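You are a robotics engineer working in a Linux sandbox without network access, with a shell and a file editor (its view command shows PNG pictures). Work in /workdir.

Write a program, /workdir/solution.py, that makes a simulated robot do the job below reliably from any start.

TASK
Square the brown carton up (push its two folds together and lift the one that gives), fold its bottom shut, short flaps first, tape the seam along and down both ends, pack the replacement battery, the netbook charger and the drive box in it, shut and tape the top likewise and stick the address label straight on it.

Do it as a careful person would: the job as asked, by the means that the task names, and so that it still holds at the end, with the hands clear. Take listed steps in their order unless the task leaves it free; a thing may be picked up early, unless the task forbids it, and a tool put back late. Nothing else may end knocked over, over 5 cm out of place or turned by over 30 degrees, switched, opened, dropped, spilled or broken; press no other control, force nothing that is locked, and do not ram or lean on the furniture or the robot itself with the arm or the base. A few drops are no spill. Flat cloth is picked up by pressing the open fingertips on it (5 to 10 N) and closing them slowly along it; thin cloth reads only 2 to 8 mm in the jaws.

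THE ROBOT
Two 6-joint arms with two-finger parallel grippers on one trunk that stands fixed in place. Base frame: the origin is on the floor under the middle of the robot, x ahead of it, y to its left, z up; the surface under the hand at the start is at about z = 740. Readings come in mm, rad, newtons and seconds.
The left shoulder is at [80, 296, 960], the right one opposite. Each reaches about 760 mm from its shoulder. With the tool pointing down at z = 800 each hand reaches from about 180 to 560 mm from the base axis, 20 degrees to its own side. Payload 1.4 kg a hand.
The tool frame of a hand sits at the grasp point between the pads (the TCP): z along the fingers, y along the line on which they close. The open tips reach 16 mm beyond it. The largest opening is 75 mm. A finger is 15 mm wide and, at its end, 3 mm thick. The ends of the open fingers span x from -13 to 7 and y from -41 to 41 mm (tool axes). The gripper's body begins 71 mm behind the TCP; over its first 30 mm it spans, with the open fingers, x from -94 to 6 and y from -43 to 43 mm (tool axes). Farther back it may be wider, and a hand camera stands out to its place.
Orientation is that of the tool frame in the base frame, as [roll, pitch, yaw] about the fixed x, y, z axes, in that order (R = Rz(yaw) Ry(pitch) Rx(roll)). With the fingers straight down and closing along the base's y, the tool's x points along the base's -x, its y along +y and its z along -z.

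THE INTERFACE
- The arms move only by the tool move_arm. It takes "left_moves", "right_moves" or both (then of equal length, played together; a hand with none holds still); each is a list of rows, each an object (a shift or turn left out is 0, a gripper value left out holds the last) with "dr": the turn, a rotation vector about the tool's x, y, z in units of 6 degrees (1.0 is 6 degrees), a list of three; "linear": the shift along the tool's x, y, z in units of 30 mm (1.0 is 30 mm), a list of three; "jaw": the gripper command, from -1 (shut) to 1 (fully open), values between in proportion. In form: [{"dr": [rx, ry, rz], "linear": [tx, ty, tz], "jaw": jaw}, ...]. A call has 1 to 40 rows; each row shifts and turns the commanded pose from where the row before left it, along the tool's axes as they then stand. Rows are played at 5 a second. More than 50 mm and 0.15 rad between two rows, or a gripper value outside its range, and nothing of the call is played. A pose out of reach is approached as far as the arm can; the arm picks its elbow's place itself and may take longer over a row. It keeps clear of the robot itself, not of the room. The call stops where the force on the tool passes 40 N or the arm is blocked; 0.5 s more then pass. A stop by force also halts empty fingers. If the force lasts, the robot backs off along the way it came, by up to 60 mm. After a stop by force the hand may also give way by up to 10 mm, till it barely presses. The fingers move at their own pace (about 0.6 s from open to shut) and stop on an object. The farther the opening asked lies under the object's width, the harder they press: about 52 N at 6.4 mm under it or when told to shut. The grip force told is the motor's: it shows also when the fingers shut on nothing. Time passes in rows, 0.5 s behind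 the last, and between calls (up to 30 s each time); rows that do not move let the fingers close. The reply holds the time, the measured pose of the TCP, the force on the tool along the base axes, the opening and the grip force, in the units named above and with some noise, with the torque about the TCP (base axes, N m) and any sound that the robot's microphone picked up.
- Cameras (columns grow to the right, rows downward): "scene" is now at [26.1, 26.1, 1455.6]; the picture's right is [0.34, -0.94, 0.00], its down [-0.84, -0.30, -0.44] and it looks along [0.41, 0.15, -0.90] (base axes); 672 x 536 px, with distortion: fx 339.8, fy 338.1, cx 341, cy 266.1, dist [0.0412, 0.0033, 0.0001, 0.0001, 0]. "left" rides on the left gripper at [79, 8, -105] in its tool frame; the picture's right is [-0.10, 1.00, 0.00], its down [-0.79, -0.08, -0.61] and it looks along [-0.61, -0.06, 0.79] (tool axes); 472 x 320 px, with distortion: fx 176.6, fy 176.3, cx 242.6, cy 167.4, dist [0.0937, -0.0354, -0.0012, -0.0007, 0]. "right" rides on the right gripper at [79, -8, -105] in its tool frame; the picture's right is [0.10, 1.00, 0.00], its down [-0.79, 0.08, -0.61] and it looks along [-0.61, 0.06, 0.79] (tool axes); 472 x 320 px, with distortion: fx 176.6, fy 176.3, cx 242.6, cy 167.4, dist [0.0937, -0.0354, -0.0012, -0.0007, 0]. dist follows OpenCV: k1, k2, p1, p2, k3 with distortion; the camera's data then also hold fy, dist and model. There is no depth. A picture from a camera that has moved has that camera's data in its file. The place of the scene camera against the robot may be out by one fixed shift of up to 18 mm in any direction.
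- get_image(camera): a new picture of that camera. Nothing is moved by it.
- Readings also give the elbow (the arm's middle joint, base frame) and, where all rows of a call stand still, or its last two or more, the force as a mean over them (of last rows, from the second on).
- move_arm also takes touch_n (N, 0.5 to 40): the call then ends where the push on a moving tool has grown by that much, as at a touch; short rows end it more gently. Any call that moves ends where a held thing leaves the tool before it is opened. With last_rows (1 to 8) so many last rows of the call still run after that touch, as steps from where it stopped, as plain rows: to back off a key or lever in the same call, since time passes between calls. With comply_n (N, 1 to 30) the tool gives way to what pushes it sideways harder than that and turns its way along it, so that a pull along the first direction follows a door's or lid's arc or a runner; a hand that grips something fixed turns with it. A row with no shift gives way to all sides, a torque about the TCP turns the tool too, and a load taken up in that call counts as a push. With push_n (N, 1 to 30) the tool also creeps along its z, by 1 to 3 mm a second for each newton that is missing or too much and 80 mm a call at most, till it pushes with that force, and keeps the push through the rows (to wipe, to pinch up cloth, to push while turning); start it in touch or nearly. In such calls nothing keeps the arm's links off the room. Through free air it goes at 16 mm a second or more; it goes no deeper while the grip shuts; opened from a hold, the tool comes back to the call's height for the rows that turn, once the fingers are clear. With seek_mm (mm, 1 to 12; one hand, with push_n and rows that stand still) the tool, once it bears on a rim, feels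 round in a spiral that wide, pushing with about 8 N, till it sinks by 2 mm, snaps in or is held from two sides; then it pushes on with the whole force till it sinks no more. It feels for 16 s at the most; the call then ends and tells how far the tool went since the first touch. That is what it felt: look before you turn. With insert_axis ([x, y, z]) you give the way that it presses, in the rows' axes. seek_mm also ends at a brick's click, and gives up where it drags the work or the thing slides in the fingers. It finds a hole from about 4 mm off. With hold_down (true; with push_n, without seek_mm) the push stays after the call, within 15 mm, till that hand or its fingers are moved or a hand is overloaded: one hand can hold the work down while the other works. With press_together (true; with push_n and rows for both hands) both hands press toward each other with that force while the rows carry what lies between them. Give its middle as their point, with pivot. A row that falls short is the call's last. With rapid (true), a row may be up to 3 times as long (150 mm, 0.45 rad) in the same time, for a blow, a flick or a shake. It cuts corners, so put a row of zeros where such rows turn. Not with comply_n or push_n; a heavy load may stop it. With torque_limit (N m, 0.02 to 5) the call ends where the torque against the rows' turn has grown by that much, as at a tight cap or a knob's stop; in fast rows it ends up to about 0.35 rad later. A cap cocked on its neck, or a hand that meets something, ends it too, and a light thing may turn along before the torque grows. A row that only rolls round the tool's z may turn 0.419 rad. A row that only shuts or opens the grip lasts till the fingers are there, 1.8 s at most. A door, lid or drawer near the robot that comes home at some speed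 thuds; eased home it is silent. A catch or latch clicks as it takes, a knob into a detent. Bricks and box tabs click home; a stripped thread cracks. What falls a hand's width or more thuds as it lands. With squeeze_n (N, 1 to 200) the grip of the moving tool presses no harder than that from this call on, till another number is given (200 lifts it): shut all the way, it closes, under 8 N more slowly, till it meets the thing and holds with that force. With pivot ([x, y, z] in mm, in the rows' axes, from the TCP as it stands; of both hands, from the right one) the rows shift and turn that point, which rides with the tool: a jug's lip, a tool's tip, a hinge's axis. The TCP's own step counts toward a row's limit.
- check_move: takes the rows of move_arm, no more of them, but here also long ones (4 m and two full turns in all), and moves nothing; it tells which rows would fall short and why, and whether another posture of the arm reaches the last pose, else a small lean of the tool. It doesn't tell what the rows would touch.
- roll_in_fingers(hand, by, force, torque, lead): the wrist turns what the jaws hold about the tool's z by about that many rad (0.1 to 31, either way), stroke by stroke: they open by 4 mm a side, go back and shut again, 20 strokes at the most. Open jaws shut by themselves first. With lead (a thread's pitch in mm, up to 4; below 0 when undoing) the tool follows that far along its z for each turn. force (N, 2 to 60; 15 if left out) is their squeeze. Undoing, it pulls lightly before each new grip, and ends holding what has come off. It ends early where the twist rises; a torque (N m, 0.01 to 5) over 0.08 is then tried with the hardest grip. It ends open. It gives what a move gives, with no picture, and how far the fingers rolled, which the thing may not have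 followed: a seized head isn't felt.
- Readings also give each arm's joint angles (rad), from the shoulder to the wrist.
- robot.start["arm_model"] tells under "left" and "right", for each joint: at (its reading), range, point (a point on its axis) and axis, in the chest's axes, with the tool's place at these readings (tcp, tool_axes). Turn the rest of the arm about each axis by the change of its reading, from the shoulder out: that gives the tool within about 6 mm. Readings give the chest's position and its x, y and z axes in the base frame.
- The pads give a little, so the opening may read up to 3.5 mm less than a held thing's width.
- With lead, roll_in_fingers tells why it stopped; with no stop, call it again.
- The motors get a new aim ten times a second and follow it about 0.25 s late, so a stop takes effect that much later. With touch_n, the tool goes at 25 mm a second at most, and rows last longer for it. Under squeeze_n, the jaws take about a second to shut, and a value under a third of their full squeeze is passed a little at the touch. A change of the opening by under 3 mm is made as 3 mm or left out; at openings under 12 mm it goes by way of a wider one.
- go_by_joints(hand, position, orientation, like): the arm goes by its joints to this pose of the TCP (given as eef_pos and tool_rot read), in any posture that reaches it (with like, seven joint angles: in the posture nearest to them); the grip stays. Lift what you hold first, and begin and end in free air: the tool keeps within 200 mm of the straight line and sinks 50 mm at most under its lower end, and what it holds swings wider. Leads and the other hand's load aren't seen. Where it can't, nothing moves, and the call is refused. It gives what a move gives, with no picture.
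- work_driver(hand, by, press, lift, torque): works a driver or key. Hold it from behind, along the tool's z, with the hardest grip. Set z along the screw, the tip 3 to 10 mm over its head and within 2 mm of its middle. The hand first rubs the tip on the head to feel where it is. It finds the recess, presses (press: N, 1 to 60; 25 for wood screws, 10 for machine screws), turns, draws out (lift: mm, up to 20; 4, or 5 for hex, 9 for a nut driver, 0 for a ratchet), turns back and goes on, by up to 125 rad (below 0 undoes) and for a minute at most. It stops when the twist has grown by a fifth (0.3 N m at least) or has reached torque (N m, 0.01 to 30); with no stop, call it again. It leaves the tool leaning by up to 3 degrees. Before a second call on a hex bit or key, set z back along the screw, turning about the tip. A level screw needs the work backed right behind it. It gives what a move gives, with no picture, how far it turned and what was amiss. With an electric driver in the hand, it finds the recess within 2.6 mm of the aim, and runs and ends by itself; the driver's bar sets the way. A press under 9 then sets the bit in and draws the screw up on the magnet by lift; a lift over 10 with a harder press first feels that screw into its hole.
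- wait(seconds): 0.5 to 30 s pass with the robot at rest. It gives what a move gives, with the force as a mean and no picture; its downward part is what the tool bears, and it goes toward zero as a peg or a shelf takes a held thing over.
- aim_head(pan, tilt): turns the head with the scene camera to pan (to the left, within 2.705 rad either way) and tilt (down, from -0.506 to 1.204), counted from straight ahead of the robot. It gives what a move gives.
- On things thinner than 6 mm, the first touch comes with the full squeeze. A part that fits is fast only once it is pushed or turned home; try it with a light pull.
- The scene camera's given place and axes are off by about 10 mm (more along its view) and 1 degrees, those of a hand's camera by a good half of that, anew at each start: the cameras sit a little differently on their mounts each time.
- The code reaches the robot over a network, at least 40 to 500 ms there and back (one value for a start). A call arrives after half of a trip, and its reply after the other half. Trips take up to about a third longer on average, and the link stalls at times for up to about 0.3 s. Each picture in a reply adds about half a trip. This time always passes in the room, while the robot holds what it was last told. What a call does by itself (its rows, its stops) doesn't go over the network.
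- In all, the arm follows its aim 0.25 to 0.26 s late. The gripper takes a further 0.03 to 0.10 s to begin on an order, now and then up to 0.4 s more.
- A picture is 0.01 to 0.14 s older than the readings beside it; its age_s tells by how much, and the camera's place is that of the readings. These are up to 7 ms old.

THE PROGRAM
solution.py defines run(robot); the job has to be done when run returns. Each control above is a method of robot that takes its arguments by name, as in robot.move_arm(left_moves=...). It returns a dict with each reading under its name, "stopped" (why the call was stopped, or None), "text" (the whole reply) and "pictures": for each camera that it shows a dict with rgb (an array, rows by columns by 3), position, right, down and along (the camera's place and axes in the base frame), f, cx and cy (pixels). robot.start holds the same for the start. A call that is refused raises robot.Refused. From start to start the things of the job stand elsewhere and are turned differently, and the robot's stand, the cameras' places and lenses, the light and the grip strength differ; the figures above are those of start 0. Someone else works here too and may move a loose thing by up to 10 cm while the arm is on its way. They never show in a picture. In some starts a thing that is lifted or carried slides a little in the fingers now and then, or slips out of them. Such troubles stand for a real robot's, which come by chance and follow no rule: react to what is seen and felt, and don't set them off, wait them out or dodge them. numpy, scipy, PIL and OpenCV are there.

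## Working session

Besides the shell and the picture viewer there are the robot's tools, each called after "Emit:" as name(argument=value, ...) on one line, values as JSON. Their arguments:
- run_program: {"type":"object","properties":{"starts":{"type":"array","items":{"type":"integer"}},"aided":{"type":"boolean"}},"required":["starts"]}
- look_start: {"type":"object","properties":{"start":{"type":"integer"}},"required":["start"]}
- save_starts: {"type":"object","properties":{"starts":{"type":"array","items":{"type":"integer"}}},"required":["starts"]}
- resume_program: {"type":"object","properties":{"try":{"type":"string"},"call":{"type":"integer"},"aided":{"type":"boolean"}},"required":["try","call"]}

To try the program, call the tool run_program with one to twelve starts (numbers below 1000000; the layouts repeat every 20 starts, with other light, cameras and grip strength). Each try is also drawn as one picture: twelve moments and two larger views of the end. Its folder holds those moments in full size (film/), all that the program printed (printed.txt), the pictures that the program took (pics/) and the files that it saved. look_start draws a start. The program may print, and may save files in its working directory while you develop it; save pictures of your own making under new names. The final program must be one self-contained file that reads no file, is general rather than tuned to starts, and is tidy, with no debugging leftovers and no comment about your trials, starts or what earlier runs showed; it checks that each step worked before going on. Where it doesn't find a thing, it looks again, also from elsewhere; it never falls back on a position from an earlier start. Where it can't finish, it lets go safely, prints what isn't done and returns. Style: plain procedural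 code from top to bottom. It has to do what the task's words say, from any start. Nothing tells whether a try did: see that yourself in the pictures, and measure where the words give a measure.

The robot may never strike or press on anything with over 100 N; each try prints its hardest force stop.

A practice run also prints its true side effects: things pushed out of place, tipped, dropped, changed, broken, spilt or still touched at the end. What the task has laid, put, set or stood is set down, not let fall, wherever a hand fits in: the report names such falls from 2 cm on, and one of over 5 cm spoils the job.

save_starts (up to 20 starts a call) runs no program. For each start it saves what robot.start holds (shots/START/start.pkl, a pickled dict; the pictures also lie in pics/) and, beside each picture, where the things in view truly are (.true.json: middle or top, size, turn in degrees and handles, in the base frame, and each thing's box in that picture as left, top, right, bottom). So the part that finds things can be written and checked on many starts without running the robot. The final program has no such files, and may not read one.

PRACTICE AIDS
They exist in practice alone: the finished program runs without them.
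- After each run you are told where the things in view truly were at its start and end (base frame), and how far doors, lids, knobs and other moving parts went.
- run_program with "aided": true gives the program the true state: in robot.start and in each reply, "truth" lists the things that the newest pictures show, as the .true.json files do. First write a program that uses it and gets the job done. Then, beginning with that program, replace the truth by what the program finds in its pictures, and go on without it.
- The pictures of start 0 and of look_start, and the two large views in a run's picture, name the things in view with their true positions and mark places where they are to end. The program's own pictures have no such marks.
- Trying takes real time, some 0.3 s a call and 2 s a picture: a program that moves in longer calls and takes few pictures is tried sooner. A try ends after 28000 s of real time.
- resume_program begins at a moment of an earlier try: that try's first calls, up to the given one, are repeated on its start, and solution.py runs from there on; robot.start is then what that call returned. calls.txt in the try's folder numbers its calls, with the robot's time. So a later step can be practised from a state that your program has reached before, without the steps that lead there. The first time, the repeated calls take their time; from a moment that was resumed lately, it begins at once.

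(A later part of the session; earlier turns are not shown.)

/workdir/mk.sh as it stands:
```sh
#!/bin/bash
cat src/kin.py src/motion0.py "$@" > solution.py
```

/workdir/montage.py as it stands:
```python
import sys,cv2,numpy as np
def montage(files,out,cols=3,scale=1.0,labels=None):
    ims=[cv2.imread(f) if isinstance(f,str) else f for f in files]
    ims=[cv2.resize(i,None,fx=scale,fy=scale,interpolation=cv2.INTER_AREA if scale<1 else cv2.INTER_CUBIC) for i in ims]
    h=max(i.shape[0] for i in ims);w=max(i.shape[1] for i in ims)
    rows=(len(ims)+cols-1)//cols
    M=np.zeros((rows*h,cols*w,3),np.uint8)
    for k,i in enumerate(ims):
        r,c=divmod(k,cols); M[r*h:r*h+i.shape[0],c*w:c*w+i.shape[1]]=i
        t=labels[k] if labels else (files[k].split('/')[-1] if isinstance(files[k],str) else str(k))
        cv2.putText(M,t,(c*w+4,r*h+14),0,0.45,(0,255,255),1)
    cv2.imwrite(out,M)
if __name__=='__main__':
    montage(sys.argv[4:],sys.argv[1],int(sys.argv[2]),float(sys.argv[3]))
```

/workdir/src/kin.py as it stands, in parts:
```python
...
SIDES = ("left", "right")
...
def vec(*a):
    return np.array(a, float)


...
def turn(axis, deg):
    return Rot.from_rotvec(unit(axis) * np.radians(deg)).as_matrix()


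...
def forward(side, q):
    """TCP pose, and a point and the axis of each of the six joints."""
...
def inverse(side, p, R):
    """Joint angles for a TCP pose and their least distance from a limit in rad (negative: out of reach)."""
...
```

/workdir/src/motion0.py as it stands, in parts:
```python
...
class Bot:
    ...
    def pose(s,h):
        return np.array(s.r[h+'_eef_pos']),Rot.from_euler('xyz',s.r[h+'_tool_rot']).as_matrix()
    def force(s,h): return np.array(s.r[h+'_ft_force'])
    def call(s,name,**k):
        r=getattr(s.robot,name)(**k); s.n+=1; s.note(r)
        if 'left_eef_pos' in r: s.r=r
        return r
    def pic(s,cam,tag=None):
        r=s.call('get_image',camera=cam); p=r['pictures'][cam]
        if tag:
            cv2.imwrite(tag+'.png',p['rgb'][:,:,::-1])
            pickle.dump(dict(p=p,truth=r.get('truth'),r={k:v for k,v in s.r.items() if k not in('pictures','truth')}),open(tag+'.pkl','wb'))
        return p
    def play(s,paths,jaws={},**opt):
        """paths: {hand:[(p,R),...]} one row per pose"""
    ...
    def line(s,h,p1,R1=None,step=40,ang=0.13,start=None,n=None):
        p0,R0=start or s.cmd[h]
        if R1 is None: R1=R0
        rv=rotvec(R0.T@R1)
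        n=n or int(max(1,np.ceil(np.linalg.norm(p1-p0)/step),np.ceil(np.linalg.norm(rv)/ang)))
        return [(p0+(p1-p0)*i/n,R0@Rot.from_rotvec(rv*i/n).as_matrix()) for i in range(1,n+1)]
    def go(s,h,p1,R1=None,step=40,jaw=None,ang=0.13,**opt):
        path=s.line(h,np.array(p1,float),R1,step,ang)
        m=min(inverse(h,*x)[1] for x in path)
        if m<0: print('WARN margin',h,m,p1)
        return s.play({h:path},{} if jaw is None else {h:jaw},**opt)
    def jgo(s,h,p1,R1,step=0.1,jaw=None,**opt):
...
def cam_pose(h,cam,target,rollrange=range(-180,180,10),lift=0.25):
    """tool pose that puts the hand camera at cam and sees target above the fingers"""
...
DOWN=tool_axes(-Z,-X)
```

Emit:
run_program(starts=[14])

```text
start 14: the program ran to its end; ended at 69 s after 33 calls; force stops 0; side effects: none; picture: runs/005_start14/film.png
truly, at the start (base frame, mm): brown carton middle [320.0, 70.0, 742.0], turned -90.0 degrees; replacement battery middle [511.0, 298.0, 749.0], turned -144.0 degrees; brown carton inside top [280.0, 70.0, 813.0], turned -90.0 degrees; netbook charger middle [235.0, 308.0, 754.0], turned 162.0 degrees; drive box middle [510.0, 169.0, 751.0], turned -165.0 degrees; address label middle [550.0, -90.0, 815.0], turned -90.0 degrees; brown carton back bottom flap middle [239.0, -70.0, 751.0], turned to 0.0 degrees (shut 90.0, open 0.0); brown carton back wall middle [320.0, -70.0, 751.0], turned to 178.0 degrees (shut 90.0, open 0.0); brown carton front bottom flap middle [239.0, 70.0, 742.0], turned to 0.0 degrees (shut 90.0, open 0.0); brown carton left wall middle [320.0, 110.0, 748.0], turned to 2.0 degrees (shut 90.0, open 0.0); brown carton back top flap middle [401.0, -70.0, 751.0], turned to 0.0 degrees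 (shut 90.0, open 0.0); brown carton left bottom flap middle [243.0, 110.0, 748.0], turned to 0.0 degrees (shut 90.0, open 0.0); brown carton left top flap middle [397.0, 110.0, 748.0], turned to 0.0 degrees (shut 90.0, open 0.0); brown carton front top flap middle [401.0, 70.0, 742.0], turned to 0.0 degrees (shut 90.0, open 0.0); red tape gun middle [364.0, -306.0, 769.0], turned 10.0 degrees; label feeder middle [576.0, -90.0, 777.0], turned -90.0 degrees
truly, at the end (base frame, mm): brown carton middle [320.0, 70.0, 742.0], turned -90.0 degrees; replacement battery middle [511.0, 298.0, 749.0], turned -144.0 degrees; brown carton inside top [280.0, 70.0, 813.0], turned -90.0 degrees; netbook charger middle [235.0, 308.0, 754.0], turned 162.0 degrees; drive box middle [510.0, 169.0, 751.0], turned -165.0 degrees; address label middle [550.0, -90.0, 815.0], turned -90.0 degrees; red tape gun middle [204.0, -318.0, 769.0], turned -58.0 degrees; folded blue t-shirt middle [313.0, -630.0, 771.0], turned -89.0 degrees; folded grey t-shirt middle [305.0, -638.0, 750.0], turned -91.0 degrees; brown carton right bottom flap middle [243.0, -110.0, 744.0], turned to -0.0 degrees (shut 90.0, open 0.0); brown carton right wall middle [320.0, -110.0, 744.0], turned to 2.0 degrees (shut 90.0, open 0.0); yellow tray middle [510.0, -680.0, 751.0], turned -90.0 degrees; brown carton right top flap middle [397.0, -110.0, 744.0], turned to -0.0 degrees (shut 90.0, open 0.0); brown carton back bottom flap middle [239.0, -70.0, 751.0], turned to 0.0 degrees (shut 90.0, open 0.0); brown carton back wall middle [320.0, -70.0, 751.0], turned to 178.0 degrees (shut 90.0, open 0.0); brown carton back top flap middle [401.0, -70.0, 751.0], turned to 0.0 degrees (shut 90.0, open 0.0)
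truly, parts that move: brown carton back bottom flap turns from 90 (shut) to 0 (open) degrees: 0 at the start, 0 to 0 on the way, 0 at the end; brown carton back wall turns from 90 (shut) to 0 (open) degrees: 178 at the start, 178 to 178 on the way, 178 at the end; brown carton front bottom flap turns from 90 (shut) to 0 (open) degrees: 0 at the start, 0 to 0 on the way, 0 at the end; brown carton left wall turns from 90 (shut) to 0 (open) degrees: 2 at the start, 2 to 2 on the way, 2 at the end; brown carton back top flap turns from 90 (shut) to 0 (open) degrees: 0 at the start, 0 to 0 on the way, 0 at the end; brown carton left bottom flap turns from 90 (shut) to 0 (open) degrees: 0 at the start, 0 to 0 on the way, 0 at the end; brown carton left top flap turns from 90 (shut) to 0 (open) degrees: 0 at the start, 0 to 0 on the way, 0 at the end; brown carton front top flap turns from 90 (shut) to 0 (open) degrees: 0 at the start, 0 to 0 on the way, 0 at the end
0.87 -2.07 -1.02 -0.8 ] F [-0.1  1.4 -3.9]
 w t 30.4 dp [  0.3   3.7 -11.1] dq [ 0.29  1.68  0.76 -1.09 -1.02 -0.8 ] F [ 0.3  0.9 -3.2]
m t 32.2 dp [-3.3  3.2  8.3] dq [ 0.17 -0.88 -0.9   2.55 -1.02 -0.8 ] F [-0.3 -0.1  2.5]
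 w t 33.8 dp [0.8 3.2 7.2] dq [ 0.17 -0.88 -0.78  1.46 -0.91 -0.8 ] F [ 0.6 -0.1  2. ]
m t 35.6 dp [  4.4   3.4 -12.1] dq [ 0.17  1.62  0.99 -2.3  -0.91 -0.8 ] F [ 0.   0.9 -3.5]
 w t 37.2 dp [  1.1   3.1 -11. ] dq [ 0.17  1.5   0.87 -1.38 -0.91 -0.8 ] F [ 0.2  2.1 -3. ]
g t 38.5 dp [-15.1   2.9 -12.5] dq [ 0.17  0.85 -0.77  5.12 -0.79 -0.8 ] F [ 3.5 -0.2 -1.3]
 w t 40.1 dp [-1.5  2.9 -4.4] dq [ 0.17  0.85 -0.77  1.28 -0.79 -0.69] F [ 4.5 -0.5 -1. ]
g t 41.4 dp [ 13.7   2.6 -13. ] dq [ 0.17  0.99  1.39 -4.87 -0.68 -0.57] F [-0.2  0.1 -2.8]
 w t 42.9 dp [-0.1  2.5 -9.5] dq [ 0.17  0.99  1.1  -1.27 -0.62 -0.57] F [-0.1  0.2 -2.3]
g t 44.5 dp [ 1.3 -5.  -4. ] dq [-0.23 -1.18 -1.11  4.96  1.13  0.75] F [1.2 0.  3.3]
 w t 46.1 dp [ 4.5 -3.1  6.4] dq [-0.23 -1.18 -0.94  2.15  0.84  0.7 ] F [ 0.6 -0.2  3.5]
m t 50.6 dp [ 11.5  -0.4 -10.1] dq [ 0.36  1.22  0.74 -4.57 -1.08  1.16] F [ 0.9 -0.3 -4.5]
STOP stopped in row 13 (right hand): the force on the tool changed by as much as was asked; the commanded pose now lies on the row's line, as far along as the tool got
clock: 53.7
left_eef_pos: [301.0, 454.2, 1003.2]
left_tool_rot: [3.119, 0.016, -3.131]
left_ft_force: [-0.1, 0.4, 0.9]
left_ft_torque: [-0.01, 0.02, 0.03]
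left_gripper_width: 75.0
left_grasp_force: 0.
touch t 53.7 dp [0. 0. 0.] dq [-0.08  0.   -0.06  0.08 -0.03 -0.11] F [0.8 0.2 4.1]
still t 54.9 dp [-0.1  0.   0. ] dq [-0.02  0.   -0.06  0.08 -0.03 -0.11] F [0.8 0.  1.8]
still t 56.1 dp [-0.1  0.   0. ] dq [-0.02  0.   -0.06  0.08 -0.03 -0.11] F [-0.8  0.   1.4]
up t 57.3 dp [  4.7  -2.  -10.5] dq [ 0.09  1.21  1.05 -3.44 -0.03  0.06] F [ 1.4  0.9 -3.5]
 w t 58.9 dp [-1.6  1.6 -9.2] dq [ 0.09  1.21  1.05 -1.6  -0.03  0.06] F [ 0.8  1.4 -3.5]
step t 60.5 dp [-0.8 -3.7 -0.8] dq [-0.62 -1.02  1.29 -1.64 -0.14 -1.16] F [-5.7  2.  -0.5]
step t 62.2 dp [ 2.7  2.1 -4.7] dq [ 0.49  1.49 -0.44 -0.28 -0.03  0.98] F [ 5.  -1.9 -0.3]
step t 63.8 dp [-0.8 -2.8 -2.8] dq [-0.57  1.31 -0.64  0.35 -0.14 -1.29] F [ 4.2 -3.8 -1.3]
step t 65.4 dp [-2.1  4.5  0. ] dq [ 0.38 -0.91  1.05 -0.28 -0.03  0.98] F [-4.4  3.   0.1]
step t 67.0 dp [ -0.1   2.9 -10.8] dq [ 0.38  1.44  1.13 -1.75 -0.03  0.75] F [ 0.8  0.  -3.4]
step t 68.6 dp [1.2 1.4 7.6] dq [ 0.32 -0.97 -0.84  1.61 -0.03  0.69] F [-0.3  1.   1.8]
```

```bash
cd /workdir; python3 - <<'E'
import pickle
d=pickle.load(open('runs/004_start14/gun0.pkl','rb'))
for t in d['truth']: print({k:v for k,v in t.items() if k in('name','centre','box','size','yaw')})
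print({k:v for k,v in d['p'].items() if k!='rgb'})
E
ls runs/004_start14/pics | head -20
```

```text
{'name': 'brown carton', 'centre': [320.0, 70.0, 742.0], 'size': [220.0, 91.0, 4.0], 'yaw': -90.0}
{'name': 'replacement battery', 'centre': [511.0, 298.0, 749.0], 'size': [188.0, 46.0, 18.0], 'yaw': -144.0}
{'name': 'brown carton inside', 'size': [208.0, 128.0], 'yaw': -90.0}
{'name': 'netbook charger', 'centre': [235.0, 308.0, 754.0], 'size': [92.0, 40.0, 28.0], 'yaw': 162.0}
{'name': 'drive box', 'centre': [510.0, 169.0, 751.0], 'size': [100.0, 56.0, 22.0], 'yaw': -165.0}
{'name': 'address label', 'centre': [550.0, -90.0, 815.0], 'size': [76.0, 114.0, 0.0], 'yaw': -90.0}
{'name': 'red tape gun', 'centre': [364.0, -306.0, 769.0], 'size': [307.0, 125.0, 58.0], 'yaw': 10.0}
{'name': 'brown carton right top flap', 'centre': [397.0, -110.0, 744.0]}
{'name': 'brown carton right wall', 'centre': [320.0, -110.0, 744.0]}
{'name': 'brown carton back top flap', 'centre': [401.0, -70.0, 751.0]}
{'name': 'brown carton back wall', 'centre': [320.0, -70.0, 751.0]}
{'name': 'label feeder', 'centre': [576.0, -90.0, 777.0], 'size': [120.0, 118.0, 75.0], 'yaw': -90.0}
{'name': 'brown carton right bottom flap', 'centre': [243.0, -110.0, 744.0]}
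{'name': 'brown carton back bottom flap', 'centre': [239.0, -70.0, 751.0]}
{'name': 'brown carton front top flap', 'centre': [401.0, 70.0, 742.0]}
{'name': 'folded blue t-shirt', 'centre': [313.0, -630.0, 771.0], 'size': [189.0, 229.0, 21.0], 'yaw': -89.0}
{'position': array([ 385.8, -304.4, 1000.8]), 'right': array([-0.8429,  0.533 , -0.0745]), 'down': array([0.4854, 0.8127, 0.3222]), 'along': array([ 0.2323,  0.2354, -0.9437]), 'f': 176.6, 'cx': 242.6, 'cy': 167.4, 'fy': 176.3, 'dist': array([ 0.0937, -0.0354, -0.0012, -0.0007,  0.    ]), 'model': 'radial', 'age_s': 0.042}
000_left.json
000_left.png
000_right.json
000_right.png
000_scene.json
000_scene.png
003_scene.json
003_scene.png
008_right.json
008_right.png
012_right.json
012_right.png
016_right.json
016_right.png
020_right.json
020_right.png
024_right.json
024_right.png
028_right.json
028_right.png
```

```bash
cd /workdir; cat > src/cam0.py <<'E'

def project(cam, P):
    d = (np.atleast_2d(P) - cam["position"]) @ np.column_stack([cam["right"], cam["down"], cam["along"]])
    z = np.maximum(d[:, 2], 1e-3)
    x, y = d[:, 0] / z, d[:, 1] / z
    k1, k2, p1, p2, k3 = cam["dist"]
    r2 = np.minimum(x * x + y * y, 4.0)
    g = 1 + r2 * (k1 + r2 * (k2 + r2 * k3))
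    return np.column_stack([cam["cx"] + cam["f"] * (x * g + 2 * p1 * x * y + p2 * (r2 + 2 * x * x)),
                            cam["cy"] + cam["fy"] * (y * g + p1 * (r2 + 2 * y * y) + 2 * p2 * x * y)])
E
cat > dev.py <<'E'
import sys,pickle,json,glob
sys.path.insert(0,'src')
exec(open('src/kin.py').read()); exec(open('src/cam0.py').read())
from montage import montage
np.set_printoptions(precision=2,suppress=True,linewidth=160)
def corners(t):
    s=np.array(t['size'])/2; R=turn(Z,t['yaw'])
    return np.array([np.array(t['centre'])+R@(s*vec(a,b,c)) for a in(-1,1) for b in(-1,1) for c in(-1,1)])
E
python3 - <<'E'
exec(open('dev.py').read())
from scipy.optimize import least_squares
for s in range(20):
    d=pickle.load(open(f'shots/{s}/start.pkl','rb'))
    for c in ('scene','left','right'):
        cam=d['pictures'][c]
        T=[t for t in json.load(open(f'shots/{s}/pics/000_{c}.true.json'))['things'] if 'box' in t and t['name'] in('replacement battery','netbook charger','drive box','address label','label feeder')]
        H,W=cam['rgb'].shape[:2]
        def res(x):
            R=Rot.from_rotvec(x[:3]).as_matrix(); k=dict(cam); k['position']=cam['position']+x[3:]
            for a in('right','down','along'): k[a]=R@cam[a]
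            o=[]
            for t in T:
                u=project(k,corners(t)); b=np.array(t['box'])
                if b[0]<0 or b[1]<0 or b[2]>W or b[3]>H: continue
                o+=list(np.r_[u.min(0),u.max(0)]-b)
            return np.r_[o,x[3:]/20,x[:3]/0.1]
        r=least_squares(res,np.zeros(6),loss='soft_l1')
        if len(r.fun)>=18: print(s,c,len(r.fun)-6,'rot',np.degrees(r.x[:3]),'pos',r.x[3:],'rms0 %.1f rms %.2f'%(np.sqrt(np.mean(res(np.zeros(6))[:-6]**2)),np.sqrt(np.mean(r.fun[:-6]**2))))
E
```

```text
0 scene 12 rot [0.37 1.47 0.14] pos [ 25.51   5.53 -11.84] rms0 2.3 rms 0.64
0 left 12 rot [ 0.41  0.64 -0.62] pos [ 2.07  2.05 12.14] rms0 4.8 rms 4.27
1 scene 16 rot [ 1.6   1.05 -0.71] pos [ -6.56 -12.51  27.83] rms0 7.6 rms 6.03
1 left 12 rot [-1.18 -2.33  0.26] pos [-3.01 10.78 -0.18] rms0 4.7 rms 0.55
1 right 16 rot [-1.13 -4.05  1.95] pos [-23.57  -4.56   5.16] rms0 9.3 rms 8.09
2 scene 20 rot [ 0.4  -0.11  0.33] pos [-12.57  -1.09  14.42] rms0 8.1 rms 7.11
2 right 12 rot [-3.96 -3.01 -5.12] pos [-27.18  24.36 -16.22] rms0 12.3 rms 3.07
3 scene 16 rot [ 0.52 -1.54 -0.38] pos [-27.89   2.39 -10.91] rms0 10.5 rms 10.54
3 left 20 rot [ 1.15 -1.59  1.44] pos [-11.76  -6.76   5.52] rms0 7.3 rms 6.57
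3 right 16 rot [-2.73 -1.11 -0.43] pos [-3.07  6.59 -9.5 ] rms0 6.6 rms 5.94
4 scene 20 rot [ 0.46  0.68 -1.56] pos [ -2.81 -13.64  13.95] rms0 8.0 rms 3.55
4 left 16 rot [-1.4  -0.38  4.94] pos [  7.27 -19.    10.57] rms0 11.6 rms 1.73
4 right 16 rot [ 0.73  0.42 -1.48] pos [ -4.59 -19.1    4.18] rms0 7.0 rms 3.06
5 scene 16 rot [ 0.03 -0.17  0.35] pos [  6.89   1.97 -10.67] rms0 6.4 rms 6.51
5 left 16 rot [ 0.3  -2.26 -0.14] pos [-0.8  -4.28  0.45] rms0 5.5 rms 1.26
5 right 12 rot [-3.6   0.47 -4.17] pos [-27.17  38.26  37.13] rms0 9.2 rms 7.27
6 scene 20 rot [-2.35 -2.92 -2.62] pos [-59.95  59.99 -19.4 ] rms0 8.1 rms 5.78
6 left 12 rot [0.77 2.7  0.51] pos [ 1.99  0.31 30.94] rms0 2.8 rms 0.84
6 right 20 rot [-2.9  -2.47 -7.47] pos [-55.31  50.26  -4.48] rms0 12.5 rms 7.52
7 scene 16 rot [0.51 0.13 0.17] pos [  9.49 -10.91  -3.87] rms0 2.3 rms 1.27
7 left 16 rot [0.33 2.6  3.51] pos [11.66 -4.04 11.06] rms0 8.5 rms 2.34
7 right 12 rot [ 0.97  0.06 -0.74] pos [ 12.68 -16.23  -6.08] rms0 6.7 rms 0.95
8 scene 20 rot [-0.5  -2.49 -0.98] pos [-28.72  11.37 -15.61] rms0 10.7 rms 10.61
8 left 20 rot [0.87 0.92 2.37] pos [-6.5   1.54  4.06] rms0 7.6 rms 1.64
8 right 16 rot [ 0.39 -3.63 -2.47] pos [-39.94  23.96  -1.91] rms0 10.7 rms 6.81
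9 scene 16 rot [ 0.59 -1.67  0.88] pos [-12.58 -13.34  -6.97] rms0 4.3 rms 4.29
9 left 20 rot [ 1.42 -2.27 -0.33] pos [  4.61  -2.13 -12.  ] rms0 6.9 rms 1.06
9 right 20 rot [-1.42 -0.89 -0.56] pos [-27.82   7.87   3.66] rms0 14.0 rms 11.35
10 scene 20 rot [ 0.66  1.17 -0.35] pos [-10.71 -11.19   6.14] rms0 8.8 rms 7.00
10 left 20 rot [-3.45  1.28 -0.6 ] pos [ 1.22 16.83  2.27] rms0 7.2 rms 6.85
10 right 20 rot [-2.9   1.8  -1.37] pos [ 1.92 -8.94  7.61] rms0 12.8 rms 3.27
11 scene 16 rot [ 1.03 -0.88 -0.33] pos [-15.31   0.75  -0.56] rms0 3.2 rms 1.55
11 left 20 rot [1.8  1.35 0.27] pos [-4.03  0.39 14.01] rms0 7.2 rms 2.82
11 right 16 rot [-2.38 -5.77 -3.23] pos [-55.28  14.38  -2.61] rms0 9.7 rms 5.11
12 scene 20 rot [ 0.34 -3.85 -1.5 ] pos [-67.79   9.24 -10.97] rms0 14.4 rms 13.53
12 left 20 rot [ 0.46  3.69 -0.79] pos [-2.69  1.39 18.3 ] rms0 10.4 rms 2.66
12 right 16 rot [-1.3  -0.31 -1.99] pos [ 0.74 15.51 -5.21] rms0 6.1 rms 5.80
13 scene 20 rot [-1.58 -0.47 -0.82] pos [-9.96 31.53 -2.48] rms0 5.5 rms 5.33
13 left 20 rot [-1.31 -0.72 -1.98] pos [ 1.39  2.76 11.86] rms0 9.9 rms 1.85
13 right 16 rot [-1.19 -1.79 -2.87] pos [-6.74 30.59 -1.08] rms0 4.9 rms 2.97
14 scene 16 rot [ 1.02 -3.45  0.  ] pos [-33.51 -14.59  -0.06] rms0 15.3 rms 13.43
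14 left 16 rot [ 5.42 -0.25  2.48] pos [-37.18 -23.3   12.12] rms0 13.1 rms 6.93
14 right 12 rot [ -0.94 -10.56  -1.  ] pos [-51.66   9.74 -48.79] rms0 7.5 rms 4.44
15 scene 16 rot [-0.57  0.24 -0.29] pos [-16.54   5.34 -18.87] rms0 7.7 rms 5.60
15 left 12 rot [-0.9  -1.61  1.78] pos [-1.19 -3.02  1.81] rms0 4.7 rms 0.81
16 scene 16 rot [ 0.14 -0.07 -1.06] pos [ -8.65 -11.15   3.78] rms0 8.8 rms 5.10
16 right 16 rot [-1.4   0.79 -1.44] pos [-11.94   0.62   9.9 ] rms0 6.3 rms 2.80
17 scene 16 rot [-0.75  0.92 -0.28] pos [-7.16 -4.61 32.96] rms0 10.9 rms 8.09
17 left 12 rot [ 2.06 -1.78 -1.37] pos [-12.44   8.46  13.09] rms0 3.6 rms 1.19
17 right 16 rot [-3.66  3.1   0.55] pos [-14.45  12.68  26.44] rms0 7.7 rms 3.38
18 scene 16 rot [-0.16 -1.4  -0.87] pos [-20.54  -0.79  -1.33] rms0 6.2 rms 4.28
18 left 12 rot [ 0.06 -1.64  0.31] pos [-0.2   3.97 -1.27] rms0 4.5 rms 0.82
18 right 16 rot [-4.61  1.22  0.41] pos [-8.62 -0.73  4.56] rms0 10.8 rms 4.41
19 scene 20 rot [-1.19  0.9   0.31] pos [-1.99 -2.81  4.12] rms0 8.0 rms 6.40
19 left 20 rot [0.68 1.2  1.17] pos [-2.75 -3.09  8.16] rms0 4.4 rms 1.54
19 right 12 rot [ 0.17  0.9  -1.81] pos [-1.39  2.53 -0.99] rms0 5.1 rms 2.99
```

```bash
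cd /workdir; cat > exp/e4.py <<'E'
def run(robot):
    b=Bot(robot); rng=np.random.default_rng(1)
    park={'left':vec(250,520,1020),'right':vec(250,-520,1020)}
    b.play({h:b.line(h,park[h],DOWN) for h in SIDES})
    b.call('aim_head',pan=0,tilt=1.0); b.pic('scene','sc0')
    L=[]
    def log(h,tag):
        L.append(dict(h=h,tag=tag,t=b.r['clock'],q=np.array(b.r[h+'_joint angles'])[[0,1,3,4,5,6]],cmd=b.cmd[h],pose=b.pose(h),F=b.force(h),M=np.array(b.r[h+'_ft_torque'])))
    def low(h,q):
        p,R,pts,_=forward(h,q)
        return min((p+R@vec(*v))[2] for v in ((0,41,16),(0,-41,16),(-94,43,-71),(-94,-43,-71),(100,0,-105),(-44,80,-100),(-44,-80,-100))),p
    for h in SIDES:
        sg=1 if h=='left' else -1
        k=0
        while k<22:
            t=vec(rng.uniform(330,500),rng.uniform(0,230) if h=='left' else rng.uniform(-250,120),750)
            off=vec(rng.uniform(-220,80),sg*rng.uniform(-120,220),rng.uniform(200,360))
            x=cam_pose(h,t+off,t,[rng.uniform(-180,180)],lift=0.15)
            if x[3]<0.15 or x[4]<860: continue
            q0=inverse(h,*b.cmd[h])[0]; q1=inverse(h,x[1],x[2])[0]
            ls=[low(h,q0+(q1-q0)*u) for u in np.linspace(0,1,12)]
            if min(l[0] for l in ls)<850 or max(l[1][0] for l in ls)>600 or min(l[1][0] for l in ls)<230: continue
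            b.jgo(h,x[1],x[2]); log(h,'m')
            b.call('wait',seconds=0.5); log(h,'w')
            b.call('wait',seconds=1.5); log(h,'w2')
            b.pic(h,'%s%02d'%(h,k))
            if k%4==0: b.pic('scene','s_%s%02d'%(h,k))
            k+=1
        b.go(h,b.cmd[h][0]+Z*20); b.jgo(h,park[h],DOWN); log(h,'m')
    pickle.dump(L,open('log.pkl','wb'))
E
./mk.sh exp/e4.py
```

```text
(no output)
```

Emit:
run_program(starts=[14,3], aided=true)

```text
start 14: the program ran to its end; ended at 338 s after 195 calls; force stops 0; side effects: none; picture: runs/006_start14/film.png
truly, at the start (base frame, mm): brown carton middle [320.0, 70.0, 742.0], turned -90.0 degrees; replacement battery middle [511.0, 298.0, 749.0], turned -144.0 degrees; brown carton inside top [280.0, 70.0, 813.0], turned -90.0 degrees; netbook charger middle [235.0, 308.0, 754.0], turned 162.0 degrees; drive box middle [510.0, 169.0, 751.0], turned -165.0 degrees; address label middle [550.0, -90.0, 815.0], turned -90.0 degrees; brown carton back bottom flap middle [239.0, -70.0, 751.0], turned to 0.0 degrees (shut 90.0, open 0.0); brown carton back wall middle [320.0, -70.0, 751.0], turned to 178.0 degrees (shut 90.0, open 0.0); brown carton front bottom flap middle [239.0, 70.0, 742.0], turned to 0.0 degrees (shut 90.0, open 0.0); brown carton left wall middle [320.0, 110.0, 748.0], turned to 2.0 degrees (shut 90.0, open 0.0); brown carton back top flap middle [401.0, -70.0, 751.0], turned to 0.0 degrees (shut 90.0, open 0.0); brown carton left bottom flap middle [243.0, 110.0, 748.0], turned to 0.0 degrees (shut 90.0, open 0.0); brown carton left top flap middle [397.0, 110.0, 748.0], turned to 0.0 degrees (shut 90.0, open 0.0); brown carton front top flap middle [401.0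, 70.0, 742.0], turned to 0.0 degrees (shut 90.0, open 0.0); red tape gun middle [364.0, -306.0, 769.0], turned 10.0 degrees; label feeder middle [576.0, -90.0, 777.0], turned -90.0 degrees
truly, at the end (base frame, mm): brown carton middle [320.0, 70.0, 742.0], turned -90.0 degrees; replacement battery middle [511.0, 298.0, 749.0], turned -144.0 degrees; brown carton inside top [280.0, 70.0, 813.0], turned -90.0 degrees; netbook charger middle [235.0, 308.0, 754.0], turned 162.0 degrees; drive box middle [510.0, 169.0, 751.0], turned -165.0 degrees; address label middle [550.0, -90.0, 815.0], turned -90.0 degrees; folded blue t-shirt middle [313.0, -630.0, 771.0], turned -89.0 degrees; folded grey t-shirt middle [305.0, -638.0, 750.0], turned -91.0 degrees; red tape gun middle [364.0, -306.0, 769.0], turned 10.0 degrees; brown carton left bottom flap middle [243.0, 110.0, 748.0], turned to 0.0 degrees (shut 90.0, open 0.0); brown carton front bottom flap middle [239.0, 70.0, 742.0], turned to 0.0 degrees (shut 90.0, open 0.0); yellow tray middle [510.0, -680.0, 751.0], turned -90.0 degrees; brown carton back bottom flap middle [239.0, -70.0, 751.0], turned to 0.0 degrees (shut 90.0, open 0.0); brown carton right bottom flap middle [243.0, -110.0, 744.0], turned to -0.0 degrees (shut 90.0, open 0.0); brown carton left wall middle [320.0, 110.0, 748.0], turned to 2.0 degrees (shut 90.0, open 0.0); brown carton back wall middle [320.0, -70.0, 751.0], turned to 178.0 degrees (shut 90.0, open 0.0)
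truly, parts that move: brown carton back bottom flap turns from 90 (shut) to 0 (open) degrees: 0 at the start, 0 to 0 on the way, 0 at the end; brown carton back wall turns from 90 (shut) to 0 (open) degrees: 178 at the start, 178 to 178 on the way, 178 at the end; brown carton front bottom flap turns from 90 (shut) to 0 (open) degrees: 0 at the start, 0 to 0 on the way, 0 at the end; brown carton left wall turns from 90 (shut) to 0 (open) degrees: 2 at the start, 2 to 2 on the way, 2 at the end; brown carton back top flap turns from 90 (shut) to 0 (open) degrees: 0 at the start, 0 to 0 on the way, 0 at the end; brown carton left bottom flap turns from 90 (shut) to 0 (open) degrees: 0 at the start, 0 to 0 on the way, 0 at the end; brown carton left top flap turns from 90 (shut) to 0 (open) degrees: 0 at the start, 0 to 0 on the way, 0 at the end; brown carton front top flap turns from 90 (shut) to 0 (open) degrees: 0 at the start, 0 to 0 on the way, 0 at the end

start 3: the program ran to its end; ended at 327 s after 195 calls; force stops 0; side effects: none; picture: runs/006_start3/film.png
truly, at the start (base frame, mm): brown carton middle [420.0, -30.0, 742.0], turned -90.0 degrees; replacement battery middle [490.0, 289.0, 749.0], turned -27.0 degrees; brown carton inside top [380.0, -30.0, 813.0], turned -90.0 degrees; netbook charger middle [488.0, 151.0, 754.0], turned -9.0 degrees; drive box middle [614.0, 28.0, 751.0], turned 123.0 degrees; address label middle [650.0, -190.0, 815.0], turned -90.0 degrees; brown carton back bottom flap middle [339.0, -170.0, 751.0], turned to 0.0 degrees (shut 90.0, open 0.0); brown carton front bottom flap middle [339.0, -30.0, 742.0], turned to 0.0 degrees (shut 90.0, open 0.0); brown carton back wall middle [420.0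, -170.0, 751.0], turned to 178.0 degrees (shut 90.0, open 0.0); brown carton left bottom flap middle [343.0, 10.0, 748.0], turned to 0.0 degrees (shut 90.0, open 0.0); brown carton left wall middle [420.0, 10.0, 748.0], turned to 2.0 degrees (shut 90.0, open 0.0); brown carton back top flap middle [501.0, -170.0, 751.0], turned to 0.0 degrees (shut 90.0, open 0.0); brown carton front top flap middle [501.0, -30.0, 742.0], turned to 0.0 degrees (shut 90.0, open 0.0); brown carton left top flap middle [497.0, 10.0, 748.0], turned to 0.0 degrees (shut 90.0, open 0.0); red tape gun middle [464.0, -406.0, 769.0], turned 10.0 degrees; label feeder middle [676.0, -190.0, 777.0], turned -90.0 degrees
truly, at the end (base frame, mm): brown carton middle [420.0, -30.0, 742.0], turned -90.0 degrees; replacement battery middle [490.0, 289.0, 749.0], turned -27.0 degrees; brown carton inside top [380.0, -30.0, 813.0], turned -90.0 degrees; netbook charger middle [488.0, 151.0, 754.0], turned -9.0 degrees; drive box middle [614.0, 28.0, 751.0], turned 123.0 degrees; address label middle [650.0, -190.0, 815.0], turned -90.0 degrees; folded blue t-shirt middle [413.0, -730.0, 771.0], turned -89.0 degrees; folded grey t-shirt middle [405.0, -738.0, 750.0], turned -91.0 degrees; red tape gun middle [464.0, -406.0, 769.0], turned 10.0 degrees; brown carton right bottom flap middle [343.0, -210.0, 744.0], turned to -0.0 degrees (shut 90.0, open 0.0); brown carton back bottom flap middle [339.0, -170.0, 751.0], turned to 0.0 degrees (shut 90.0, open 0.0); brown carton right wall middle [420.0, -210.0, 744.0], turned to 2.0 degrees (shut 90.0, open 0.0)
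truly, parts that move: brown carton back bottom flap turns from 90 (shut) to 0 (open) degrees: 0 at the start, 0 to 0 on the way, 0 at the end; brown carton front bottom flap turns from 90 (shut) to 0 (open) degrees: 0 at the start, 0 to 0 on the way, 0 at the end; brown carton back wall turns from 90 (shut) to 0 (open) degrees: 178 at the start, 178 to 178 on the way, 178 at the end; brown carton left bottom flap turns from 90 (shut) to 0 (open) degrees: 0 at the start, 0 to 0 on the way, 0 at the end; brown carton left wall turns from 90 (shut) to 0 (open) degrees: 2 at the start, 2 to 2 on the way, 2 at the end; brown carton back top flap turns from 90 (shut) to 0 (open) degrees: 0 at the start, 0 to 0 on the way, 0 at the end; brown carton front top flap turns from 90 (shut) to 0 (open) degrees: 0 at the start, 0 to 0 on the way, 0 at the end; brown carton left top flap turns from 90 (shut) to 0 (open) degrees: 0 at the start, 0 to 0 on the way, 0 at the end
```

```bash
cd /workdir; ls runs; cat runs/00[67]*/printed.txt | cut -c1-200 | head
```

```text
002_start6
003_start0
004_start14
005_start14
006_start14
006_start3
```

```bash
cd /workdir; cat >> dev.py <<'E'
def jac(h,q):
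    p,R,pts,ax=forward(h,q)
    return np.vstack([np.cross(ax,p-pts).T/1000,ax.T])
E
python3 - <<'E'
exec(open('dev.py').read())
import matplotlib
E
python3 - <<'E'
exec(open('dev.py').read())
for run in ('006_start14','006_start3'):
  L=pickle.load(open(f'runs/{run}/log.pkl','rb'))
  for h in SIDES:
    for tag in('m','w','w2'):
        E=[];T=[]
        for l in L:
            if l['h']==h and l['tag']==tag:
                E.append(inverse(h,*l['cmd'])[0]-l['q']); T.append(jac(h,l['q']).T@np.r_[l['F'],l['M']])
        E=np.array(E);T=np.array(T)
        print(run,h,tag,'|e|',np.degrees(np.median(abs(E),0)),'kp',-(E*T).sum(0)/(E*E).sum(0),'|tau|',np.median(abs(T),0),'corr',np.array([np.corrcoef(E[:,j],T[:,j])[0,1] for j in range(6)]))
    if run=='006_start14' and h=='left': print(np.c_[np.degrees(E),-T])
E
```

```text
006_start14 left m |e| [0.38 1.23 0.96 1.4  1.52 1.78] kp [-0.19  0.2  -0.37  0.31  0.12 -0.01] |tau| [0.42 0.46 1.55 0.92 0.18 0.11] corr [ 0.13 -0.18  0.13 -0.11 -0.11  0.04]
006_start14 left w |e| [0.31 1.18 0.91 1.26 1.   0.92] kp [-0.17  0.3  -0.67  0.44  0.26  0.01] |tau| [0.28 0.49 1.26 0.76 0.17 0.13] corr [ 0.02 -0.22  0.18 -0.12 -0.36 -0.03]
006_start14 left w2 |e| [0.31 1.15 0.88 1.25 1.   0.92] kp [-0.05  0.28 -0.68  0.48  0.2   0.  ] |tau| [0.28 0.4  1.36 0.85 0.1  0.12] corr [-0.03 -0.3   0.21 -0.13 -0.31 -0.02]
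[[  0.09   0.59   0.93  -1.08  -0.84   0.68   0.41   0.27   0.31  -0.06  -0.29   0.06]
 [ -0.05   0.82  -1.09  -0.98   0.85  -0.97   0.13  -0.62  -2.    -1.46   0.03  -0.37]
 [  0.49  -1.55  -0.25   1.35   1.08   0.91   0.27  -0.19   0.8    1.04  -0.09   0.16]
 [  0.1    0.94  -0.62   1.1    0.9    1.02   0.18  -0.35  -1.44  -1.17  -0.03   0.23]
 [ -0.09   1.36  -0.02  -0.92  -1.08   0.92  -0.24   0.44  -0.02  -0.24   0.12   0.03]
 [ -0.46  -1.41   0.06  -0.64  -1.    -1.13   1.24  -0.37   1.36   0.83  -0.14  -0.3 ]
 [  0.46  -0.97   1.31  -1.71   0.92   0.72   0.99   0.37   1.37   0.59  -0.09  -0.12]
 [  0.27   0.55  -0.83  -1.24   0.84  -1.22   0.12  -0.54  -1.83  -1.25  -0.07   0.03]
 [ -0.87  -1.55   1.06  -1.32   0.78  -1.34  -0.45   0.2    1.15   0.76   0.24   0.1 ]
 [ -0.52   1.13  -1.06   1.14  -1.21   0.53  -1.63  -0.4   -1.95  -0.93  -0.03   0.39]
 [ -0.29  -1.81  -0.75   1.26   1.01  -0.76  -0.28  -0.97  -0.27   0.56  -0.07  -0.01]
 [  0.25   1.46  -1.12   1.26   1.08  -0.75   0.32  -0.61  -2.    -1.32   0.23  -0.27]
 [ -0.27  -1.48   0.56  -0.99  -0.75  -0.69  -0.75   0.41   2.34   1.67   0.12   0.2 ]
 [  0.24   0.22   0.61  -1.3    1.1    0.65  -0.1    0.36   0.61   0.1   -0.12   0.16]
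 [  0.4    0.89  -0.66  -1.46   1.12  -1.07   1.17   0.16  -1.36  -0.87  -0.2   -0.25]
 [ -0.33   1.18  -0.78   1.04  -0.88   0.6   -0.07  -0.52  -1.94  -1.45  -0.01  -0.07]
 [ -0.75  -1.09   0.31  -0.72  -1.01   0.24   0.21   0.12   1.2    0.83  -0.01   0.02]
 [  0.13  -1.1    1.03  -1.41   0.88   0.8    0.51   0.46   1.82   1.06   0.01  -0.15]
 [  0.15  -0.94   0.99  -1.16   0.77  -1.38  -0.15   0.22   0.93   0.43  -0.06   0.12]
 [-29.99  25.14  -4.3   -9.51 -42.25  99.54  -0.4   -0.7   -1.71  -0.89   0.22  -0.08]
 [-43.    72.88 -87.32  51.29 -21.21   3.48   0.15   0.6    1.32   0.41  -0.38   0.1 ]
 [-45.54  75.25 -69.32  33.31 -69.88 171.     0.27   0.44   0.86   0.24  -0.38   0.06]]
006_start14 right m |e| [8.64 2.01 4.61 2.35 5.62 2.02] kp [ 0.42 -0.98  8.81 -6.82  0.03  1.19] |tau| [0.7  0.38 1.74 1.13 0.16 0.19] corr [-0.07  0.2  -0.39  0.27  0.11 -0.31]
006_start14 right w |e| [8.52 1.95 4.65 2.6  5.88 1.3 ] kp [-0.41 -1.82  6.28 -3.33  0.2   1.08] |tau| [0.68 0.43 1.62 0.99 0.15 0.17] corr [-0.01  0.33 -0.34  0.12  0.12 -0.24]
006_start14 right w2 |e| [8.46 1.94 4.68 2.6  5.88 1.3 ] kp [-0.33 -1.45  7.46 -4.18  0.06  1.06] |tau| [0.65 0.39 1.57 0.89 0.09 0.16] corr [-0.01  0.29 -0.38  0.15  0.16 -0.25]
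006_start3 left m |e| [0.52 1.3  1.11 1.15 1.52 1.93] kp [-0.29  0.3  -0.63  0.64  0.06  0.03] |tau| [0.36 0.51 1.44 0.7  0.14 0.12] corr [ 0.29 -0.26  0.22 -0.2  -0.06 -0.14]
006_start3 left w |e| [0.47 1.15 1.03 1.09 0.89 1.02] kp [-0.04  0.32 -0.86  0.77  0.23  0.05] |tau| [0.32 0.51 1.45 0.74 0.18 0.15] corr [-0.07 -0.28  0.26 -0.22 -0.27 -0.14]
006_start3 left w2 |e| [0.46 1.15 1.   1.06 0.88 0.98] kp [ 0.19  0.22 -0.55  0.46  0.01  0.04] |tau| [0.34 0.42 1.34 0.71 0.1  0.11] corr [-0.17 -0.22  0.18 -0.15  0.08 -0.19]
006_start3 right m |e| [7.62 1.65 3.66 2.24 4.93 1.67] kp [ 0.54 -1.42 10.7  -7.84 -0.33  1.54] |tau| [0.65 0.48 1.82 1.09 0.12 0.22] corr [-0.23  0.23 -0.5   0.29  0.32 -0.35]
006_start3 right w |e| [7.52 1.49 3.56 2.54 5.39 1.07] kp [-0.03 -1.97  9.77 -7.06  0.13  1.26] |tau| [0.61 0.42 1.76 1.11 0.11 0.21] corr [-0.16  0.3  -0.46  0.24  0.05 -0.23]
006_start3 right w2 |e| [7.52 1.49 3.68 2.54 5.39 1.01] kp [ 0.31 -1.49  9.61 -6.95 -0.26  1.44] |tau| [0.74 0.27 1.58 1.06 0.16 0.21] corr [-0.19  0.26 -0.47  0.24  0.16 -0.3 ]Traceback (most recent call last):
  File "<stdin>", line 2, in <module>
ModuleNotFoundError: No module named 'matplotlib'
```

```bash
cd /workdir; python3 - <<'E'
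exec(open('dev.py').read())
from scipy.optimize import least_squares
for run in ('006_start14','006_start3'):
  L=pickle.load(open(f'runs/{run}/log.pkl','rb'))
  for h in SIDES:
    D=[l for l in L if l['h']==h and l['tag']=='w2']
    print(run,h,[int(np.degrees(abs(inverse(h,*l['cmd'])[0]-l['q']).max())) for l in D])
    D=[l for l in D if np.degrees(abs(inverse(h,*l['cmd'])[0]-l['q']).max())<2.5]
    if len(D)<6: continue
    for mode in ('pos','full'):
        def res(x):
            o=[]
            for l in D:
                e=inverse(h,*l['cmd'])[0]-l['q']; J=jac(h,l['q']); tau=-x[:6]*e
                if mode=='pos': F=np.linalg.solve(J[:3]@J[:3].T+x[6]**2*np.eye(3),J[:3]@tau); o+=list(F-l['F'])
                else:
                    W=np.diag([1,1,1,x[7],x[7],x[7]]); A=W@J
                    F=W@np.linalg.solve(A@A.T+x[6]**2*np.eye(6),A@tau); o+=list(F[:3]-l['F'])+list((F[3:]-l['M'])*10)
            return np.array(o)
        r=least_squares(res,np.r_[80,80,80,10,10,10,0.02,1.]); print(mode,r.x,np.sqrt(np.mean(r.fun**2)),np.sqrt(np.mean([l['F']**2 for l in D])))
L=pickle.load(open(f'runs/006_start14/log.pkl','rb'))
D=[l for l in L if l['h']=='left' and l['tag']=='w2']
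for l in D[17:21]: print(np.degrees(l['q']),np.degrees(inverse('left',*l['cmd'])[0]),l['cmd'][0],l['pose'][0])
D=[l for l in L if l['h']=='right' and l['tag']=='w2']
for l in D[:4]: print(np.degrees(l['q']),np.degrees(inverse('right',*l['cmd'])[0]),l['cmd'][0],l['pose'][0])
E
```

```text
006_start14 left [1, 1, 1, 1, 1, 1, 1, 1, 1, 1, 1, 1, 1, 1, 1, 1, 1, 1, 1, 99, 87, 171]
pos [ 58.25  41.68 163.86   8.81   4.22  59.84  -0.17   1.  ] 1.841117816333503 2.992212113693368
full [ 61.42  43.35 151.22  14.52  16.95  28.1    0.16   0.06] 1.3357136461815722 2.992212113693368
006_start14 right [1, 1, 1, 1, 1, 1, 1, 6, 10, 11, 8, 8, 8, 9, 9, 8, 8, 11, 8, 9, 10, 12]
pos [ 196.31  273.47  581.56  -22.88   50.49 -293.17    0.59    1.  ] 1.0063740539424835 3.1915065855664917
full [159.34 172.29 383.52  23.4   67.25  60.23  -0.46  -0.1 ] 1.01268883253616 3.1915065855664917
006_start3 left [1, 1, 1, 1, 1, 1, 1, 1, 1, 1, 1, 0, 1, 1, 1, 0, 1, 1, 1, 101, 88, 172]
pos [ 71.55  45.61 158.19  17.61  -8.91  41.3    0.25   1.  ] 1.5500595691673222 2.7339323263227056
full [   16.91    10.25    96.9      8.35     2.54     5.59     0.27 -9388.13] 1.5254516228779982 2.7339323263227056
006_start3 right [1, 1, 1, 1, 1, 1, 1, 5, 9, 10, 7, 7, 7, 8, 8, 7, 7, 9, 8, 8, 8, 11]
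pos [ -707.26  1407.32  2565.57  -242.35  -447.15 -6027.49     1.46     1.  ] 0.9592332392054791 3.0706754336868003
full [-35.01  96.28 246.51  45.13  36.75  42.59  -0.39   0.16] 1.1360257823548194 3.0706754336868003
[ 11.52 -17.7  125.59  54.77  79.3   66.81] [ 11.64 -18.81 126.62  53.37  80.18  67.61] [286.27 183.48 968.09] [284.5 182.6 968.9]
[ 33.8  -50.19 146.51  51.8  114.71 -94.08] [ 33.95 -51.13 147.49  50.63 115.47 -95.46] [271.28 291.65 988.26] [269.7 291.1 987.7]
[ 10.49 -31.63 145.7   45.72  83.02 -15.99] [-19.5   -6.49 141.4   36.22  40.77  83.56] [322.91 229.22 943.34] [229.1 260.2 899.4]
[ 58.9  -48.82 173.32   9.63 122.21 -92.99] [ 15.9   24.06  86.    60.92 101.   -89.51] [478.56 258.69 947.29] [268.9 197.  913. ]
[ 72.31  -2.52 136.08  17.19 132.01 -79.3 ] [ 72.5   -3.84 136.69  15.97 132.97 -80.25] [289.31 -55.26 954.8 ] [288.5 -55.2 947.2]
[ 20.    11.97 108.12  58.73  68.18  40.91] [ 19.62  12.95 106.85  60.17  67.17  41.79] [ 301.35 -116.75  931.66] [ 300.5 -118.1  928.8]
[  21.77   15.41   96.6    55.18   99.41 -105.71] [  22.02   16.34   95.54   53.89  100.4  -106.53] [ 469.35 -211.58  957.87] [ 459.5 -214.8  955.7]
[  84.68   34.49   82.68   56.32  145.82 -108.17] [  85.71   36.11   81.49   57.27  147.19 -108.84] [255.23 132.83 985.6 ] [261.8 126.7 988.4]
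```

```bash
cd /workdir; cat >> dev.py <<'E'
def box_edges(c,R,s):
    s=np.array(s)/2;E=[]
    for ax in range(3):
        o=[i for i in range(3) if i!=ax]
        for a in(-1,1):
            for b_ in(-1,1):
                v=np.zeros(3);v[o[0]]=a*s[o[0]];v[o[1]]=b_*s[o[1]];d=np.zeros(3);d[ax]=s[ax]
                E.append((c+R@(v-d),c+R@(v+d)))
    return E
def draw(cam,E,k=2,col=(0,255,0),im=None):
    if im is None: im=cv2.resize(cam['rgb'][:,:,::-1],None,fx=k,fy=k,interpolation=cv2.INTER_CUBIC)
    for a,b in E:
        P=np.linspace(a,b,10)
        if ((P-cam['position'])@cam['along']).min()<20: continue
        u=(project(cam,P)+0.5)*k-0.5
        if abs(u).max()>5000: continue
        cv2.polylines(im,[(u*16).astype(np.int32)],False,col,1,cv2.LINE_AA,4)
    return im
E
python3 - <<'E'
exec(open('dev.py').read())
ims=[]
for f in ('left00','left03','left05','left08','right00','right03'):
    d=pickle.load(open(f'runs/006_start14/{f}.pkl','rb'))
    T={t['name']:t for t in pickle.load(open(f'runs/006_start14/sc0.pkl','rb'))['truth']}
    E=[]
    for n in ('replacement battery','netbook charger','drive box','address label','label feeder'):
        t=T[n]; E+=box_edges(np.array(t['centre']),turn(Z,t['yaw']),t['size'])
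    t=T['brown carton']; R=turn(Z,t['yaw']); E+=box_edges(np.array(t['centre'])+R@vec(70,0,8),R,(360,233,0))
    ims.append(draw(d['p'],E))
montage(ims,'tmp/m.png',2,0.85)
E
```

```text
Traceback (most recent call last):
  File "<stdin>", line 8, in <module>
KeyError: 'label feeder'
```

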